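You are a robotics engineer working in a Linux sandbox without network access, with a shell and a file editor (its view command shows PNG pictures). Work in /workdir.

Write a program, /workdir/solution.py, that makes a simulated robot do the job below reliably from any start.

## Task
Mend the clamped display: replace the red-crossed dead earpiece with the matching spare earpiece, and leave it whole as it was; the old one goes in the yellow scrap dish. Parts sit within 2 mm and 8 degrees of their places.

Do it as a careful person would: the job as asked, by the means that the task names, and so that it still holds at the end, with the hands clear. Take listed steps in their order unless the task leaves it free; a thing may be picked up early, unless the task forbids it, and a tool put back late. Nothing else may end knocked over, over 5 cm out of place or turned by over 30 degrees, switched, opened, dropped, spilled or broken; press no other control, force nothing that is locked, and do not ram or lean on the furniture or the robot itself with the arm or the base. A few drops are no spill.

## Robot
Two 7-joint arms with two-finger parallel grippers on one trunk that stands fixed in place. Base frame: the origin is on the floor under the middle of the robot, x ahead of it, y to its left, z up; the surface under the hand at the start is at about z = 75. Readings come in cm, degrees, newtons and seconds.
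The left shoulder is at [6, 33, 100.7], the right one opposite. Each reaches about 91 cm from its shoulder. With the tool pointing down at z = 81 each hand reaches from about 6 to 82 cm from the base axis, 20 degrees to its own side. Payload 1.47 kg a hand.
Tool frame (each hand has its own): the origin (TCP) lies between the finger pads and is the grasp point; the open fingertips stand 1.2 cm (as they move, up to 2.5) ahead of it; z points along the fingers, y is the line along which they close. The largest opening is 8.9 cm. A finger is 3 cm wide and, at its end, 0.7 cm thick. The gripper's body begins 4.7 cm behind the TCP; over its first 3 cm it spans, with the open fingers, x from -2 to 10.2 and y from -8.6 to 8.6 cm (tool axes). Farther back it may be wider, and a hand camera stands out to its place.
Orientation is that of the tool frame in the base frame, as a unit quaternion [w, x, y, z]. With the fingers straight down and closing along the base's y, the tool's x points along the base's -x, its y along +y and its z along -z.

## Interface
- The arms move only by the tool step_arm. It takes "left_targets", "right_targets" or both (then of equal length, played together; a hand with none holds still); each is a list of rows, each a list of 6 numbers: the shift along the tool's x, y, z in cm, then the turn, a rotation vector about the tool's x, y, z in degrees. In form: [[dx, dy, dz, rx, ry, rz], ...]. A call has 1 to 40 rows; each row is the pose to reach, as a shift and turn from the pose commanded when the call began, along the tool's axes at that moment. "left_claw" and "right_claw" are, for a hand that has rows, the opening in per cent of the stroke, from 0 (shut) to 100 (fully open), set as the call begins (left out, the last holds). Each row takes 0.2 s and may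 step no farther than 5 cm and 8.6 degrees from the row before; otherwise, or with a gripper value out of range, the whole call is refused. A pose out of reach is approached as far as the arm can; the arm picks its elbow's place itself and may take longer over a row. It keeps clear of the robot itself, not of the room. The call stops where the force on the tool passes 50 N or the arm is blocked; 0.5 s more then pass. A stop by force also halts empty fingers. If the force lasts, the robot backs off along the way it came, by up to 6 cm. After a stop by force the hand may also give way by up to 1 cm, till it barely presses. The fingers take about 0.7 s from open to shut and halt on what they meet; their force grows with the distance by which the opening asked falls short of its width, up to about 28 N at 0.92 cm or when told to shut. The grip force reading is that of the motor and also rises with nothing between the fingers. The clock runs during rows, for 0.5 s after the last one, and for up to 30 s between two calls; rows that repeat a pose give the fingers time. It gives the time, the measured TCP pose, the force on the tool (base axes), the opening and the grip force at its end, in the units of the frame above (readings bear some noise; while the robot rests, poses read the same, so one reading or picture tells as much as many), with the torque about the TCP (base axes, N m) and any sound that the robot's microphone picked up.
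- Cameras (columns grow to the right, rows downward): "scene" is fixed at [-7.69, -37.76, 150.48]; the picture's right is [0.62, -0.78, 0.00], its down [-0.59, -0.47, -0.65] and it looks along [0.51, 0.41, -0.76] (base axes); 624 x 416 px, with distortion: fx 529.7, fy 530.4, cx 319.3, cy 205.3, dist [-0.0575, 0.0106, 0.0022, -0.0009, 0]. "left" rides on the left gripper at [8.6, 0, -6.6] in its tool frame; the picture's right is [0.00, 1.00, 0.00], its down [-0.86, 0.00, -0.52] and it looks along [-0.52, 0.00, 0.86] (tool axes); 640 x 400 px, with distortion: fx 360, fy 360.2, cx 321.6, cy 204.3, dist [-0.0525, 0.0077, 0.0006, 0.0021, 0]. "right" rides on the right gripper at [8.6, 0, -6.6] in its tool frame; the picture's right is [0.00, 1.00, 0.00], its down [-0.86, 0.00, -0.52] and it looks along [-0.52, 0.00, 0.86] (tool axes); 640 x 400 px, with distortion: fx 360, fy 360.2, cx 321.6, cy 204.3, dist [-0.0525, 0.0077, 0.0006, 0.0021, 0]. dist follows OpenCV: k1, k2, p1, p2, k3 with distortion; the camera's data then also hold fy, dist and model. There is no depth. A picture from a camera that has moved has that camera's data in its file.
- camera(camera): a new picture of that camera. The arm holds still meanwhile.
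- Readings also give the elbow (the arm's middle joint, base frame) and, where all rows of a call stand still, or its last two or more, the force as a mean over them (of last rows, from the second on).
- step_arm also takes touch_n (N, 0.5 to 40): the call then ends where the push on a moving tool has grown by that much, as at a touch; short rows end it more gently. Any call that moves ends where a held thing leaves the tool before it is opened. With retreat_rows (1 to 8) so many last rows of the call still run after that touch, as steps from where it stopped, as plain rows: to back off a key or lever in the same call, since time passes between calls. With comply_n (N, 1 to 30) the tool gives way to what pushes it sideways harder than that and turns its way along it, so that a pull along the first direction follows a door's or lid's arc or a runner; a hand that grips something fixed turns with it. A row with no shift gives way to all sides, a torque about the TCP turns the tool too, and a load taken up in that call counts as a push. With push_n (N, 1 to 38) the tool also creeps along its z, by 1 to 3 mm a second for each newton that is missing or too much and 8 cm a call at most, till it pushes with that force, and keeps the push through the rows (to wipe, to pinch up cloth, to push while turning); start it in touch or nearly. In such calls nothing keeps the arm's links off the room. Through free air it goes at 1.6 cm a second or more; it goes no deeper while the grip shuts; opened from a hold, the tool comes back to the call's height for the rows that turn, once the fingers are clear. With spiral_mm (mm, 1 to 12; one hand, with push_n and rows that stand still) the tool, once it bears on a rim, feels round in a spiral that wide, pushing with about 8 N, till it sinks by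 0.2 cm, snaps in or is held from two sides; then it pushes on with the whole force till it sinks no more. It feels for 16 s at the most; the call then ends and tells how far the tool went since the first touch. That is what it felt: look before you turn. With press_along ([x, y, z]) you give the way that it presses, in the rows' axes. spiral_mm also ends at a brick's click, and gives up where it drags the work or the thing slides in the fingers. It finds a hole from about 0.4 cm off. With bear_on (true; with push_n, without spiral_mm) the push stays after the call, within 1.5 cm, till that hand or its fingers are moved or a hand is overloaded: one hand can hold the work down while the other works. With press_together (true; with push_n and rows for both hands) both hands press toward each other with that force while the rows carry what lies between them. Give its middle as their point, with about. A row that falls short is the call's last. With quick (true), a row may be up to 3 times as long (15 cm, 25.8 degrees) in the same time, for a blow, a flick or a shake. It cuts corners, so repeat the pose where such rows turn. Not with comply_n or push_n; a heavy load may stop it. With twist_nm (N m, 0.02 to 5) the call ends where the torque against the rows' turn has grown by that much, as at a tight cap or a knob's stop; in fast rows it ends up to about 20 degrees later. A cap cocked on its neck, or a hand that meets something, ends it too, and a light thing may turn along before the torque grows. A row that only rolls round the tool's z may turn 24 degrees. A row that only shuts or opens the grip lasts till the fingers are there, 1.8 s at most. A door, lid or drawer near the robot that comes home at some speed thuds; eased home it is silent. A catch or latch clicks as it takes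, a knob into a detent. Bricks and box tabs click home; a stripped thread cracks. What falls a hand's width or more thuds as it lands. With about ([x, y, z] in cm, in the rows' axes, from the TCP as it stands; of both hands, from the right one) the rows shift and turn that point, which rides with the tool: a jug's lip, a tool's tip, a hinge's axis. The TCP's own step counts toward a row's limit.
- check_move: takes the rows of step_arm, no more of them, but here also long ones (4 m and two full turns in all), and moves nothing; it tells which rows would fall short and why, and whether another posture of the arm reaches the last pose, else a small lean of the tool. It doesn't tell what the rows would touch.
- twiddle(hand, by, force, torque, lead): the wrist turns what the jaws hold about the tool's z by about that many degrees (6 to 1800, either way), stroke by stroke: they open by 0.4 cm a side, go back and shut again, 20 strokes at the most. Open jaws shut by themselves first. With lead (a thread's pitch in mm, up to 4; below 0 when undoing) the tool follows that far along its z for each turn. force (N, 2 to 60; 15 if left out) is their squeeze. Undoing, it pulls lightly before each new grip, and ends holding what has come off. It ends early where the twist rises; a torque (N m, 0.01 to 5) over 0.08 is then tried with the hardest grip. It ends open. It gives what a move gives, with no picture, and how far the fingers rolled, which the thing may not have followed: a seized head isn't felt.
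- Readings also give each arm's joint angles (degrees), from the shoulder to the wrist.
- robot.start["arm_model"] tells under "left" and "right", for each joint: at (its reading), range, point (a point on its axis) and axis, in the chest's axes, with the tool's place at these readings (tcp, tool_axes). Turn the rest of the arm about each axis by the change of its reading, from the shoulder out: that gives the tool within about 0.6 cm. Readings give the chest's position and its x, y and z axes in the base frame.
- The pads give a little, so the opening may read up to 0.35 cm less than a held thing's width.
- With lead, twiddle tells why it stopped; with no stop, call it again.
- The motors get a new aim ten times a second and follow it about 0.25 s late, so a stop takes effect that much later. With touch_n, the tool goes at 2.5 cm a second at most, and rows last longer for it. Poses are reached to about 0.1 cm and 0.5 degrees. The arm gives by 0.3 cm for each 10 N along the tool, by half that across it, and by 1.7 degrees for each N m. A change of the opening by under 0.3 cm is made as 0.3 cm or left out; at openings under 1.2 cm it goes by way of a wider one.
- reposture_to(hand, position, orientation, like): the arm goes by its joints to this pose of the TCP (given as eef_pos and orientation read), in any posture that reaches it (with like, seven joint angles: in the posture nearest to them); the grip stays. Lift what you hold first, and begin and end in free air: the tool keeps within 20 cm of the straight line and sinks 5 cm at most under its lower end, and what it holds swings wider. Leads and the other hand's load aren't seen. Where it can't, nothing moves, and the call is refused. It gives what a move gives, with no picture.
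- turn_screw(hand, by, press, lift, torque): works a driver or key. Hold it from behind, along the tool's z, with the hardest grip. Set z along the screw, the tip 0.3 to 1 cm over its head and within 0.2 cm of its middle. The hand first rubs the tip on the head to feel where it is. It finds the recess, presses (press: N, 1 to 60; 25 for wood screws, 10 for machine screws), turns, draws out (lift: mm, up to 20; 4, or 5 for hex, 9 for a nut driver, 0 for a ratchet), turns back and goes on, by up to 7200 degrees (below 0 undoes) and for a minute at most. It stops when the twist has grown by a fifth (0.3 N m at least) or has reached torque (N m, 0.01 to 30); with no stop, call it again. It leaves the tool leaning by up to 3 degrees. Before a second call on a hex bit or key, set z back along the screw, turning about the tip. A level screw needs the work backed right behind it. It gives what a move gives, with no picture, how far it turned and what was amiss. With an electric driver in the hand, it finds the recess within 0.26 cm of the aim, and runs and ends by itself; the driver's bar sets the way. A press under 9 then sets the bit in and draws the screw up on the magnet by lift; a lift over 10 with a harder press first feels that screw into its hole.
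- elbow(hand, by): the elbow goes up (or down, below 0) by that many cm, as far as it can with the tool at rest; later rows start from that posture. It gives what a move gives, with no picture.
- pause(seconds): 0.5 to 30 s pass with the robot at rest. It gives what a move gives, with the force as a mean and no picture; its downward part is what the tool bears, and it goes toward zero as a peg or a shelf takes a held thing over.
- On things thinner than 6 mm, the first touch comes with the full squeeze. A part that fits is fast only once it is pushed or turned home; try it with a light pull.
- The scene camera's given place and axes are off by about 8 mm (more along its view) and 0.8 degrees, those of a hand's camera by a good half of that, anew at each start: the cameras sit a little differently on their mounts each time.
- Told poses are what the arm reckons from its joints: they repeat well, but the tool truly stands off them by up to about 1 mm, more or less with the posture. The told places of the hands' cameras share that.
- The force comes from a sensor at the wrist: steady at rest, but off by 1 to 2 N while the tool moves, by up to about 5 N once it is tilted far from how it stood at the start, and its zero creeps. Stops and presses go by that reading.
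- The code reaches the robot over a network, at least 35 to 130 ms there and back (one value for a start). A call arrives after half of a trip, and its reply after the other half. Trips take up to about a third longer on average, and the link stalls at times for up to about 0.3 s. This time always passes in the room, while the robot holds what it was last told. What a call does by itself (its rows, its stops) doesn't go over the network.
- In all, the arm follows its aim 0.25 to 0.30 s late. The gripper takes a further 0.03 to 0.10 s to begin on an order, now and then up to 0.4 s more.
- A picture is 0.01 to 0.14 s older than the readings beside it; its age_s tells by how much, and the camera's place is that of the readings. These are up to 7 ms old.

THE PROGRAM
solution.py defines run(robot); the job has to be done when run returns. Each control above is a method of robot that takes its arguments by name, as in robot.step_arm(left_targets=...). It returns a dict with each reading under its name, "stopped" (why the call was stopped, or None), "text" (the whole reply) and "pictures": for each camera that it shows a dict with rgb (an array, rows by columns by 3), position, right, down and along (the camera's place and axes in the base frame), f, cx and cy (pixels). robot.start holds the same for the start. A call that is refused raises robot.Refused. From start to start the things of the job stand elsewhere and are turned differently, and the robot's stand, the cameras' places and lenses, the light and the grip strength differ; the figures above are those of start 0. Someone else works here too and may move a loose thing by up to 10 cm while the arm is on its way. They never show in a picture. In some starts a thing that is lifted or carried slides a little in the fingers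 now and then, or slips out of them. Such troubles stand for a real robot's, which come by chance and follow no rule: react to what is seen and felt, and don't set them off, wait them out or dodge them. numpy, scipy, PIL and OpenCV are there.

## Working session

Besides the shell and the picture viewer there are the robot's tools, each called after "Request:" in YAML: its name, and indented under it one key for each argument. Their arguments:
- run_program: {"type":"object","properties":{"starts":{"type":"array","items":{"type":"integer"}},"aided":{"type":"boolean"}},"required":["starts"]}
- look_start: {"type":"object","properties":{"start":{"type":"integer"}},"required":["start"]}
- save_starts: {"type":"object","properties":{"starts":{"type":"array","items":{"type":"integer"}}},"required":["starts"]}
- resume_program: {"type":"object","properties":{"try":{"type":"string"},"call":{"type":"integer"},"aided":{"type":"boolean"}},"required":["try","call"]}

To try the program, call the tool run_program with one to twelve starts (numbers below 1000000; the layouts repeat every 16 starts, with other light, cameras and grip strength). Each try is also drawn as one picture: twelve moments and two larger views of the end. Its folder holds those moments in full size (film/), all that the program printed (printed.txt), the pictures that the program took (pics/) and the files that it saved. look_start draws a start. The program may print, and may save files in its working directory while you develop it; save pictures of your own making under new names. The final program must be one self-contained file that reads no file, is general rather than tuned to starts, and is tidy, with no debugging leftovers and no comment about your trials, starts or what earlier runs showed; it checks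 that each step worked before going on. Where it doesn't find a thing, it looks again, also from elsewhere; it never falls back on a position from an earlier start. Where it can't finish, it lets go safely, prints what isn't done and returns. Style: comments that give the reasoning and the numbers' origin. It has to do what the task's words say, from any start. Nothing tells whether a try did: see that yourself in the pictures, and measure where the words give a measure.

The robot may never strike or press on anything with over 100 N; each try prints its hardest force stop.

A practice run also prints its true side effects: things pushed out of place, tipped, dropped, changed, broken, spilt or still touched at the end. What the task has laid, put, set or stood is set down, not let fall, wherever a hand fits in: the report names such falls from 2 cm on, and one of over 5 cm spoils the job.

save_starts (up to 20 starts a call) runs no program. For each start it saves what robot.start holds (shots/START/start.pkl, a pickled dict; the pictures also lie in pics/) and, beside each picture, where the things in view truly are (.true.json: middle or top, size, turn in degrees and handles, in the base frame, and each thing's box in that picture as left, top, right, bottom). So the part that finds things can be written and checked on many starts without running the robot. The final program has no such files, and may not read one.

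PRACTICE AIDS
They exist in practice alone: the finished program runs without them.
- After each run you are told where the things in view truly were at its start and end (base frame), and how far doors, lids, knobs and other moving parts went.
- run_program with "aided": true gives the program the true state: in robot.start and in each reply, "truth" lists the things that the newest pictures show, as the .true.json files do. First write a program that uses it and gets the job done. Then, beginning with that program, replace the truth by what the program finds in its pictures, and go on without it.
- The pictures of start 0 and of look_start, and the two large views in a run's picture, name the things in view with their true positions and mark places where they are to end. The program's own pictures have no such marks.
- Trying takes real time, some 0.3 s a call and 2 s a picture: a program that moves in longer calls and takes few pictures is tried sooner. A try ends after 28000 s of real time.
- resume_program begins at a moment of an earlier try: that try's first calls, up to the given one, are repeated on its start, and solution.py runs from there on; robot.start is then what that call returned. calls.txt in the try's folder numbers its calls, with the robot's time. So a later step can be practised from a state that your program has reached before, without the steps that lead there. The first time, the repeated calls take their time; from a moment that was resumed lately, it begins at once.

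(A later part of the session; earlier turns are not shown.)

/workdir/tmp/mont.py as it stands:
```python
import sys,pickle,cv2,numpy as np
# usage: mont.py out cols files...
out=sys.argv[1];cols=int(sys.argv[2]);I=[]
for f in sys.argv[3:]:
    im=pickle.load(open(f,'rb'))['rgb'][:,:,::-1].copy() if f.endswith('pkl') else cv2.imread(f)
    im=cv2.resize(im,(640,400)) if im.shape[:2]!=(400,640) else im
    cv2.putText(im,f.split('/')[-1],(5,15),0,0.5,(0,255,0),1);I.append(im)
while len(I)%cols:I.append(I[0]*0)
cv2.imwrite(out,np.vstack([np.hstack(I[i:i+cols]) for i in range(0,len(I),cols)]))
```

```bash
cd /workdir; cut -c1-170 runs/016_start16/log.txt | grep -v "^      " | tail -90
```

```text
    shares [1.   0.97]
  < pick selfie camera <0.00,-0.01,-0.03 y0.3 r-0.2 p0.2> = True in_hand <2.48,0.00,-0.17 y0.0 r0.0 p0.0>
  < carry <4.30,-6.00,0.03 y0.0 r0.0 p0.0> = True
  < put <4.30,-6.00,0.03 y0.0 r0.0 p0.0> = None
    pic 12
    clamp <43.08,-7.91,76.63 y-0.1 r-0.2 p0.2> 0.93
    detect selfie camera <4.33,-6.02,-0.16 y-0.0 r0.3 p-1.0> [0.97 0.77 0.67 0.64]
  < find selfie camera = view <4.33,-6.02,-0.16 y-0.0 r0.3 p-1.0>
  < set_aside selfie camera <4.30,-6.00,0.03 y0.0 r0.0 p0.0> = None
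>> scrap 
    pic 13
    clamp <43.09,-7.94,76.63 y-0.1 r-0.1 p0.4> 0.95
    detect dead earpiece <0.00,-0.02,0.03 y0.5 r0.4 p0.2> [1.   1.   0.6  0.54]
  < find dead earpiece = view <0.00,-0.02,0.03 y0.5 r0.4 p0.2>
    pic 14
    clamp <43.08,-7.98,76.64 y-0.0 r-0.1 p0.5> 0.96
  < measure dead earpiece = <0.01,-0.02,0.02 y0.4 r0.5 p-0.0>
    shares [1. 1.]
  < pick dead earpiece <0.01,-0.02,0.02 y0.4 r0.5 p-0.0> = True in_hand <-0.66,0.00,-0.13 y0.0 r0.0 p0.0>
  < carry <-2.00,-8.50,0.00 y0.0 r0.0 p0.0> = True
  < carry <-8.36,-18.23,-1.29 y21.1 r-1.0 p-1.0> = False
    pic 15
    clamp <43.09,-7.94,76.57 y-0.1 r-0.2 p0.5> 0.95
    detect dead earpiece None [0.7  0.68 0.62 0.5 ]
    pic 16
    clamp <43.09,-8.03,76.50 y-0.3 r-0.7 p0.3> 0.99
    detect dead earpiece <-6.43,-12.07,-0.32 y1.2 r-1.0 p-1.7> [1.   1.   0.92 0.88]
  < scan dead earpiece = <-6.43,-12.07,-0.32 y1.2 r-1.0 p-1.7>
    pic 17
    clamp <43.13,-7.93,76.59 y-0.2 r-0.2 p0.4> 0.98
    detect dead earpiece None [0.7  0.62 0.62 0.52]
    pic 18
    clamp <43.07,-8.07,76.45 y-0.3 r-0.7 p0.4> 0.98
    detect dead earpiece None [1.   1.   0.82 0.8 ]
    pic 19
    clamp <43.10,-8.17,76.42 y-0.6 r-0.9 p0.2> 0.97
    detect dead earpiece <-6.60,-11.98,-0.19 y-0.1 r1.0 p-2.9> [1.   1.   0.86 0.86]
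  < scan dead earpiece = <-6.60,-11.98,-0.19 y-0.1 r1.0 p-2.9>
    pic 20
    clamp <43.16,-7.93,76.59 y-0.2 r-0.2 p0.4> 0.98
    detect dead earpiece None [0.72 0.66 0.64 0.58]
    pic 21
    clamp <43.09,-8.06,76.48 y-0.3 r-0.7 p0.4> 0.98
    detect dead earpiece <-6.43,-12.01,-0.43 y0.6 r-0.9 p-4.5> [1.   1.   0.9  0.88]
  < scan dead earpiece = <-6.43,-12.01,-0.43 y0.6 r-0.9 p-4.5>
    pic 22
    clamp <43.16,-7.95,76.59 y-0.2 r-0.2 p0.3> 0.98
    detect dead earpiece None [0.72 0.66 0.6  0.52]
    pic 23
    clamp <43.07,-8.01,76.55 y-0.2 r-0.7 p0.2> 0.98
    detect dead earpiece <-6.55,-12.01,-0.09 y0.5 r-0.6 p-2.2> [1.   1.   0.86 0.84]
  < scan dead earpiece = <-6.55,-12.01,-0.09 y0.5 r-0.6 p-2.2>
    pic 24
    clamp <43.16,-7.94,76.57 y-0.2 r-0.2 p0.3> 0.98
    detect dead earpiece None [0.68 0.66 0.66 0.64]
    pic 25
    clamp <43.11,-8.04,76.49 y-0.4 r-0.6 p0.4> 0.98
    detect dead earpiece None [1.   1.   0.84 0.82]
    pic 26
    clamp <43.13,-8.14,76.45 y-0.7 r-0.7 p-0.1> 0.96
    detect dead earpiece <-6.57,-11.98,-0.18 y-0.2 r1.1 p-2.6> [1.   1.   0.86 0.86]
  < scan dead earpiece = <-6.57,-11.98,-0.18 y-0.2 r1.1 p-2.6>
    pic 27
    clamp <43.14,-7.94,76.57 y-0.2 r-0.3 p0.4> 0.98
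    detect dead earpiece None [0.7  0.62 0.62 0.6 ]
    pic 28
    clamp <43.07,-8.05,76.48 y-0.4 r-0.7 p0.3> 0.98
    detect dead earpiece None [1.   1.   0.84 0.8 ]
    pic 29
    clamp <43.12,-8.15,76.43 y-0.6 r-0.7 p0.1> 0.96
    detect dead earpiece None [1.   1.   0.82 0.82]
    pic 30
    clamp <43.05,-7.96,76.55 y-0.1 r-0.5 p0.6> 0.99
    detect dead earpiece None [0.62 0.6  0.58 0.56]
    pic 31
    clamp <43.06,-8.07,76.52 y-0.1 r-0.3 p0.3> 0.95
    detect dead earpiece None [1.   1.   0.84 0.84]
    pic 32
    clamp <43.11,-8.20,76.57 y-0.3 r-0.6 p0.5> 0.97
    detect dead earpiece None [0.82 0.76 0.64 0.58]
    pic 33
    clamp <43.21,-8.28,76.54 y-0.4 r-0.4 p-0.0> 0.97
    detect dead earpiece None [0.96 0.96 0.72 0.72]
    pic 34
    clamp <43.03,-8.04,76.53 y-0.2 r-0.4 p0.4> 0.94
    detect dead earpiece None [0.78 0.76 0.6  0.48]
    pic 35
    clamp <43.08,-7.99,76.58 y-0.1 r-0.3 p0.3> 0.99
    detect dead earpiece <-6.24,-12.30,-0.82 y12.7 r0.1 p-2.4> [0.86 0.84 0.58 0.56]
  < scan dead earpiece = <-6.24,-12.30,-0.82 y12.7 r0.1 p-2.4>
```

```bash
cd /workdir; cut -c1-150 runs/016_start17/log.txt | sed -n '/>> install spare/,$p' | grep -v "^    pic" | head -150
```

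```text
>> install spare earpiece
      109.4 n12 <-8.09,2.74,2.31 y-0.0 r-0.1 p0.2> F [-0.2, 0.0, -0.2] w 5.33  
    clamp <43.29,-3.11,76.80 y-0.2 r-0.2 p-0.1> 0.0
    detect spare earpiece <-12.62,2.67,-0.74 y5.4 r0.3 p-0.2> [1.   1.   0.62 0.58]
  < find spare earpiece = view <-12.62,2.67,-0.74 y5.4 r0.3 p-0.2>
      111.4 n3 <-11.90,2.65,2.25 y5.3 r0.8 p-0.1> F [0.0, 0.2, -0.1] w 2.05  
      112.9 n3 <-11.97,2.77,0.52 y5.5 r0.1 p-0.0> F [-0.4, 0.1, -0.1] w 2.05 {'touch_n': 6} 
    clamp <43.29,-3.11,76.80 y-0.2 r-0.2 p-0.1> 0.0
  < measure spare earpiece = <-12.65,2.67,-0.66 y5.4 r0.9 p0.1>
    shares [1. 1.]
      114.0 n2 <-12.04,2.73,0.01 y5.5 r0.1 p-0.0> F [-0.1, 0.1, 0.0] w 2.05  
      115.0 n2 <-12.04,2.73,0.01 y5.5 r0.1 p-0.0> F [-0.1, 0.1, 0.0] w 2.05  
      116.0 n2 <-11.97,2.82,0.12 y5.5 r0.6 p0.2> F [-0.2, 0.0, -0.1] w 2.05  
      117.0 n2 <-11.99,2.63,0.02 y5.5 r0.1 p-0.0> F [-0.2, 0.1, -0.1] w 2.05  
      118.0 n2 <-11.98,2.77,0.00 y5.0 r-0.1 p0.4> F [0.0, -0.1, -0.1] w 2.05  
      121.3 n13 <-11.97,2.76,-0.64 y5.5 r0.1 p-0.0> F [-0.1, 0.2, 0.0] w 2.05 {'touch_n': 1.5} 
      122.7 n2 <-11.96,2.76,-0.64 y5.5 r0.1 p-0.0> F [-0.1, 0.2, -0.1] w 1.2  
      124.9 n8 <-11.98,2.75,0.91 y5.5 r0.6 p0.2> F [-0.2, 0.0, -0.3] w 1.2  
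  < pick spare earpiece <-12.65,2.67,-0.66 y5.4 r0.9 p0.1> = True in_hand <-0.69,0.00,-0.02 y0.0 r0.0 p0.0>
      128.3 n14 <0.71,-0.01,0.99 y0.3 r0.4 p0.1> F [-0.3, -0.1, -0.2] w 1.2  
  < carry <0.00,0.00,0.00 y0.0 r0.0 p0.0> = True
    clamp <43.28,-3.04,76.79 y-0.1 r0.1 p-0.1> 0.95
  < check_grip  = None in_hand <-0.58,0.00,-0.03 y-0.1 r-0.0 p0.4>
      129.7 n3 <0.61,0.06,0.56 y-0.2 r-0.5 p-0.2> F [-0.3, 0.2, -0.2] w 1.2 {'touch_n': 4} 
      130.7 n2 <0.56,-0.08,0.47 y-0.2 r0.1 p0.1> F [-0.3, 0.1, 0.0] w 1.2  
      131.7 n2 <0.58,0.07,0.49 y0.2 r-0.2 p0.6> F [-0.2, 0.2, -0.3] w 1.2  
      132.7 n2 <0.53,-0.07,0.49 y-0.2 r0.1 p0.1> F [-0.3, 0.1, -0.2] w 1.2  
      133.7 n2 <0.62,0.06,0.47 y0.4 r-0.5 p-0.2> F [-0.2, 0.1, -0.2] w 1.2  
      134.7 n2 <0.55,-0.01,0.48 y-0.2 r0.1 p0.1> F [-0.1, 0.0, -0.2] w 1.2  
      137.1 n17 <0.54,-0.03,0.16 y-0.3 r0.1 p0.1> F [-0.1, 0.0, -0.1] w 1.2 {'touch_n': 1.5} ['stopped in row 9 ']
      138.3 n2 <0.63,0.05,0.15 y-0.3 r0.1 p0.1> F [-0.2, 0.1, 0.0] w 2.05  
  < put <0.00,0.00,0.00 y0.0 r0.0 p0.0> = None
      139.3 n2 <0.59,0.00,2.36 y-0.3 r-0.6 p-0.0> F [-0.1, 0.1, -0.3] w 2.05  
      140.5 n3 <4.67,-0.01,2.21 y0.4 r-0.1 p0.3> F [-0.2, 0.0, -0.2] w 5.33  
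    clamp <43.29,-3.07,76.82 y-0.0 r0.1 p0.1> 0.95
    detect spare earpiece <-0.02,0.00,-0.01 y-0.3 r0.0 p-0.2> [1.   1.   0.54 0.5 ]
  < find spare earpiece = view <-0.02,0.00,-0.01 y-0.3 r0.0 p-0.2>
      142.4 n3 <0.61,0.06,2.32 y-0.3 r0.2 p-0.3> F [-0.1, 0.3, -0.2] w 2.05  
      143.6 n3 <0.67,-0.03,1.20 y-0.3 r-0.1 p0.1> F [-0.3, 0.1, 0.0] w 2.05 {'touch_n': 6} 
    clamp <43.30,-3.05,76.81 y-0.0 r0.1 p-0.1> 0.96
  < measure spare earpiece = <-0.03,-0.00,0.02 y-0.2 r0.1 p0.2>
    shares [1. 1.]
  < install spare earpiece = None
>> install selfie camera
      144.8 n2 <0.64,-0.11,2.29 y-0.3 r-0.1 p0.3> F [-0.2, 0.3, -0.3] w 2.05  
      146.2 n4 <5.91,-6.02,2.36 y-0.3 r0.2 p-0.1> F [-0.2, 0.2, -0.2] w 5.33  
    clamp <43.29,-3.05,76.78 y-0.0 r0.0 p-0.1> 0.92
    detect selfie camera <4.35,-6.03,-0.07 y0.2 r0.4 p-0.7> [1.   1.   0.74 0.69]
  < find selfie camera = view <4.35,-6.03,-0.07 y0.2 r0.4 p-0.7>
      148.0 n3 <1.78,-6.03,2.28 y0.6 r-0.1 p0.4> F [-0.1, 0.3, -0.1] w 1.73  
      149.3 n3 <1.90,-6.04,1.05 y0.0 r-0.2 p-0.3> F [-0.2, 0.3, -0.1] w 1.73 {'touch_n': 6} 
    clamp <43.27,-3.03,76.77 y-0.1 r0.0 p-0.2> 0.91
  < measure selfie camera = <4.33,-6.02,-0.04 y0.2 r0.9 p-0.4>
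    shares [1.   0.87]
      150.4 n2 <1.83,-5.97,0.65 y0.1 r-0.1 p0.4> F [-0.4, 0.1, -0.2] w 1.73  
      151.4 n2 <1.81,-6.14,0.68 y0.1 r0.2 p-0.1> F [-0.2, 0.1, 0.0] w 1.73  
      152.4 n2 <1.82,-5.98,0.57 y0.1 r-0.1 p0.4> F [-0.2, 0.0, -0.2] w 1.73  
      153.4 n2 <1.82,-5.99,0.69 y0.5 r0.2 p0.1> F [-0.2, -0.1, -0.3] w 1.73  
      154.4 n2 <1.87,-6.11,0.53 y0.1 r-0.1 p0.4> F [-0.5, 0.0, -0.2] w 1.73  
      155.4 n2 <1.80,-6.03,0.68 y0.1 r-0.1 p0.4> F [-0.4, 0.3, -0.3] w 1.73  
      158.7 n22 <1.81,-6.00,0.05 y0.1 r0.2 p-0.1> F [-0.4, 0.1, -0.1] w 1.73 {'touch_n': 1.5} ['stopped in row 13']
      160.1 n2 <1.80,-6.01,0.04 y0.1 r0.2 p-0.1> F [-0.3, 0.0, -0.3] w 0.88  
      161.5 n4 <1.83,-5.98,0.57 y0.1 r-0.1 p0.4> F [-0.4, -0.2, 0.1] w 0.88  
  < pick selfie camera <4.33,-6.02,-0.04 y0.2 r0.9 p-0.4> = True in_hand <2.53,0.00,-0.08 y0.0 r0.0 p0.0>
      163.9 n9 <-2.59,-0.03,0.57 y0.2 r0.2 p-0.1> F [0.1, -0.1, -0.3] w 0.88  
  < carry <0.00,0.00,0.00 y0.0 r0.0 p0.0> = True
    clamp <43.29,-3.06,76.79 y-0.0 r0.1 p-0.1> 0.97
  < check_grip  = None in_hand <2.57,-0.01,-0.08 y0.1 r0.0 p-0.6>
      165.0 n2 <-2.52,0.05,0.56 y0.1 r-0.5 p0.0> F [-0.1, 0.1, -0.2] w 0.88 {'touch_n': 4} 
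      166.0 n2 <-2.59,0.01,0.57 y0.1 r-0.2 p0.4> F [-0.1, 0.3, -0.1] w 0.88  
      168.6 n18 <-2.53,-0.01,0.17 y-0.3 r0.2 p-0.1> F [-0.2, 0.2, 0.4] w 0.88 {'touch_n': 1.5} ['stopped in row 10']
      169.8 n2 <-2.54,-0.01,0.17 y-0.3 r0.2 p-0.1> F [-0.5, 0.0, -0.1] w 1.73  
  < put <0.00,0.00,0.00 y0.0 r0.0 p0.0> = None
      170.8 n2 <-2.51,-0.07,2.30 y-0.3 r-0.2 p0.4> F [-0.4, 0.2, -0.5] w 1.73  
      172.1 n3 <1.47,-0.01,2.27 y0.1 r0.2 p0.0> F [-0.4, 0.0, -0.2] w 5.33  
    clamp <43.29,-3.07,76.80 y-0.1 r0.1 p-0.1> 0.99
    detect selfie camera <-0.05,-0.03,0.13 y-0.0 r0.2 p0.3> [0.87 0.87 0.59 0.59]
  < find selfie camera = view <-0.05,-0.03,0.13 y-0.0 r0.2 p0.3>
      173.8 n3 <-2.65,0.04,2.32 y0.2 r-0.2 p0.2> F [-0.3, 0.1, -0.1] w 1.73  
      175.0 n2 <-2.54,-0.09,1.31 y-0.2 r-0.2 p0.2> F [-0.2, 0.2, -0.3] w 1.73 {'touch_n': 6} 
    clamp <43.28,-3.07,76.81 y-0.0 r-0.0 p-0.2> 0.95
  < measure selfie camera = <-0.03,-0.03,0.11 y-0.0 r0.3 p-0.2>
    shares [0.87 1.  ]
      176.2 n2 <-2.43,0.01,1.51 y0.2 r0.2 p-0.2> F [-0.1, 0.4, -0.2] w 0.0  
      177.2 n2 <-2.46,0.09,1.51 y-0.3 r-0.1 p0.3> F [-0.1, 0.2, -0.3] w 0.0  
      178.2 n2 <-2.52,-0.04,1.51 y0.2 r-0.1 p0.3> F [-0.1, 0.4, 0.1] w 0.0  
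      179.2 n2 <-2.51,-0.04,1.52 y0.2 r-0.1 p0.3> F [-0.1, 0.4, -0.2] w 0.0  
      180.2 n2 <-2.51,0.08,1.48 y-0.3 r0.2 p-0.2> F [-0.2, 0.2, -0.2] w 0.0  
      181.2 n2 <-2.44,-0.03,1.51 y0.2 r-0.1 p0.3> F [-0.2, 0.1, -0.3] w 0.0  
      184.9 n23 <-2.49,-0.04,0.64 y0.2 r-0.1 p0.3> F [-0.2, 0.4, 0.2] w 0.0 {'touch_n': 1.5} ['stopped in row 16']
      187.1 n8 <-2.38,0.06,0.47 y0.2 r-0.1 p-0.2> F [-6.3, -4.8, 18.8] w 0.0 {'push_n': 20} ['heard: snap']
      188.1 n2 <-2.57,-0.05,2.09 y-0.4 r0.0 p0.6> F [-0.4, 0.2, -0.3] w 0.0  
  < press selfie camera = True
      189.3 n3 <1.48,-0.08,2.29 y0.2 r0.4 p0.2> F [-0.4, 0.4, -0.1] w 5.33  
    clamp <43.29,-3.05,76.81 y-0.1 r0.1 p-0.1> 0.99
    detect selfie camera <0.00,-0.01,-0.01 y-0.1 r-0.2 p-0.1> [1.   1.   0.62 0.59]
  < find selfie camera = view <0.00,-0.01,-0.01 y-0.1 r-0.2 p-0.1>
      191.3 n3 <-2.53,-0.06,2.31 y-0.3 r-0.5 p0.1> F [-0.1, 0.3, -0.2] w 1.73  
      192.6 n3 <-2.52,0.05,1.18 y0.2 r0.2 p0.0> F [-0.1, 0.3, 0.0] w 1.73 {'touch_n': 6} 
    clamp <43.28,-3.04,76.81 y-0.0 r0.1 p-0.2> 0.96
  < measure selfie camera = <0.01,-0.02,-0.03 y-0.1 r-0.4 p-0.2>
    shares [1. 1.]
  < install selfie camera = None
>> install bracket
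      193.7 n2 <-2.48,0.10,2.33 y0.2 r-0.4 p0.2> F [-0.2, 0.0, -0.3] w 1.73  
      195.3 n5 <4.51,6.46,2.26 y0.2 r0.2 p0.4> F [-0.4, -0.2, -0.3] w 5.33  
    clamp <43.28,-3.04,76.81 y-0.0 r0.1 p-0.2> 0.0
    detect bracket <0.54,6.47,-1.90 y0.3 r1.0 p-1.4> [1.   1.   0.71 0.65]
  < find bracket = view <0.54,6.47,-1.90 y0.3 r1.0 p-1.4>
      196.7 n3 <0.60,6.41,2.34 y0.2 r0.3 p0.2> F [-0.1, 0.1, -0.3] w 2.52  
      198.8 n5 <0.46,6.49,-0.69 y0.2 r-0.4 p0.4> F [-0.2, 0.1, 0.0] w 2.52 {'touch_n': 6} 
    clamp <43.28,-3.04,76.81 y-0.0 r0.1 p-0.2> 0.0
  < measure bracket = <0.48,6.47,-1.70 y0.3 r-0.0 p-0.6>
    shares [0.83 1.  ]
      199.9 n2 <0.53,6.51,-1.05 y0.2 r-0.2 p-0.1> F [-0.3, 0.1, -0.1] w 2.52  
      200.9 n2 <0.40,6.46,-1.04 y0.6 r0.3 p0.2> F [-0.2, 0.3, -0.2] w 2.52  
      201.9 n2 <0.55,6.39,-1.01 y0.2 r-0.4 p0.4> F [-0.3, -0.1, -0.1] w 2.52  
      202.9 n2 <0.49,6.50,-0.98 y0.6 r0.1 p0.6> F [-0.1, 0.2, -0.2] w 2.52  
      206.5 n22 <0.50,6.54,-1.74 y0.5 r-0.0 p0.4> F [-0.6, 0.0, 0.1] w 2.52 {'touch_n': 1.5} ['stopped in row 15']
      207.9 n2 <0.50,6.54,-1.72 y0.5 r-0.0 p0.4> F [-0.4, 0.3, -0.2] w 1.75  
      211.3 n14 <0.44,6.52,1.42 y0.5 r-0.0 p0.4> F [-0.4, 0.2, -0.4] w 1.75  
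  < pick bracket <0.48,6.47,-1.70 y0.3 r-0.0 p-0.6> = True in_hand <-0.01,0.00,0.00 y0.0 r0.0 p0.0>
      213.5 n8 <0.05,0.01,1.40 y-0.2 r-0.4 p0.0> F [-0.4, 0.2, -0.3] w 1.75  
  < carry <0.00,0.00,0.00 y0.0 r0.0 p0.0> = True
    clamp <43.30,-3.06,76.80 y-0.1 r0.0 p-0.2> 0.96
  < check_grip  = None in_hand <-0.07,-0.02,-0.02 y-0.3 r-0.1 p-0.1>
      215.1 n4 <0.05,0.03,0.55 y0.0 r0.4 p-0.3> F [-0.2, 0.2, -0.4] w 1.75 {'touch_n': 4} 
      217.3 n19 <0.03,0.02,0.15 y0.0 r0.1 p0.3> F [-0.3, 0.2, 0.1] w 1.75 {'touch_n': 1.5} ['stopped in row 9 ']
      218.6 n2 <0.03,0.02,0.15 y0.0 r0.1 p0.3> F [-0.2, 0.3, -0.3] w 2.6  
  < put <0.00,0.00,0.00 y0.0 r0.0 p0.0> = None
      219.6 n2 <0.05,0.02,2.30 y-0.1 r0.1 p0.2> F [-0.2, 0.2, -0.3] w 2.6  
      220.8 n3 <4.02,0.01,2.25 y-0.1 r0.1 p0.3> F [-0.4, 0.3, -0.2] w 5.33  
    clamp <43.28,-3.04,76.81 y-0.1 r0.1 p0.0> 0.98
    detect bracket None [0.83 0.83 0.65 0.65]
      222.9 n6 <0.94,0.02,14.05 y-0.1 r-0.4 p-0.3> F [-0.1, 0.2, -0.3] w 5.33  
    clamp <43.33,-3.08,76.75 y-0.2 r-0.0 p-0.1> 0.92
    detect bracket <-0.01,0.01,0.14 y0.1 r-0.1 p-0.9> [1.   1.   0.79 0.73]
  < scan bracket = <-0.01,0.01,0.14 y0.1 r-0.1 p-0.9>
      225.4 n6 <4.00,0.06,2.27 y0.1 r0.0 p0.4> F [-0.3, 0.3, -0.1] w 5.33  
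    clamp <43.27,-3.05,76.83 y-0.0 r0.1 p0.1> 0.98
    detect bracket <0.03,0.00,0.08 y-0.0 r-0.6 p-0.9> [0.92 0.92 0.67 0.67]
  < find bracket = view <0.03,0.00,0.08 y-0.0 r-0.6 p-0.9>
      227.0 n3 <0.00,0.00,2.34 y-0.1 r-0.1 p0.0> F [-0.2, 0.1, -0.3] w 2.6  
      228.2 n3 <0.04,0.04,1.26 y-0.1 r0.3 p-0.4> F [-0.3, 0.1, -0.2] w 2.6 {'touch_n': 6} 
    clamp <43.29,-3.07,76.80 y-0.1 r0.1 p-0.2> 0.99
  < measure bracket = <0.02,0.01,0.10 y-0.0 r-0.2 p-1.0>
    shares [0.92 0.83]
      229.3 n2 <-0.06,0.02,1.61 y0.5 r-0.1 p0.3> F [-0.4, 0.1, -0.3] w 0.0  
      230.3 n2 <0.11,-0.02,1.71 y0.0 r-0.1 p0.3> F [-0.5, 0.3, -0.6] w 0.0  
      231.3 n2 <-0.04,-0.01,1.59 y0.0 r-0.5 p-0.0> F [-0.3, 0.0, -0.3] w 0.0  
```

```bash
cd /workdir; d=runs/016_start16; python3 tmp/mont.py tmp/a.png 2 $d/v015.png $d/v016.png $d/v017.png $d/v035.png; grep -B3 -A3 "left the tool" $d/log.txt | cut -c1-220
```

```text
  < pick dead earpiece <0.01,-0.02,0.02 y0.4 r0.5 p-0.0> = True in_hand <-0.66,0.00,-0.13 y0.0 r0.0 p0.0>
      90.7 n10 <-1.37,-8.53,0.91 y0.1 r0.1 p-0.5> F [-0.1, 0.1, -0.3] w 1.22  
  < carry <-2.00,-8.50,0.00 y0.0 r0.0 p0.0> = True
      92.3 n13 <-4.32,-13.02,0.96 y10.1 r0.2 p-0.6> F [-0.4, -0.2, 0.0] w 0.57  ['stopped in row 6 (right hand): the held thing left the tool; the commanded pose is now the measured one']
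      93.5 n2 <-4.33,-13.01,0.97 y10.2 r0.2 p-0.6> F [-0.2, -0.3, -0.1] w 1.98  
  < carry <-8.36,-18.23,-1.29 y21.1 r-1.0 p-1.0> = False
      94.5 n2 <-4.37,-13.06,2.25 y10.2 r0.2 p-0.6> F [-0.1, -0.2, -0.3] w 1.98  
```

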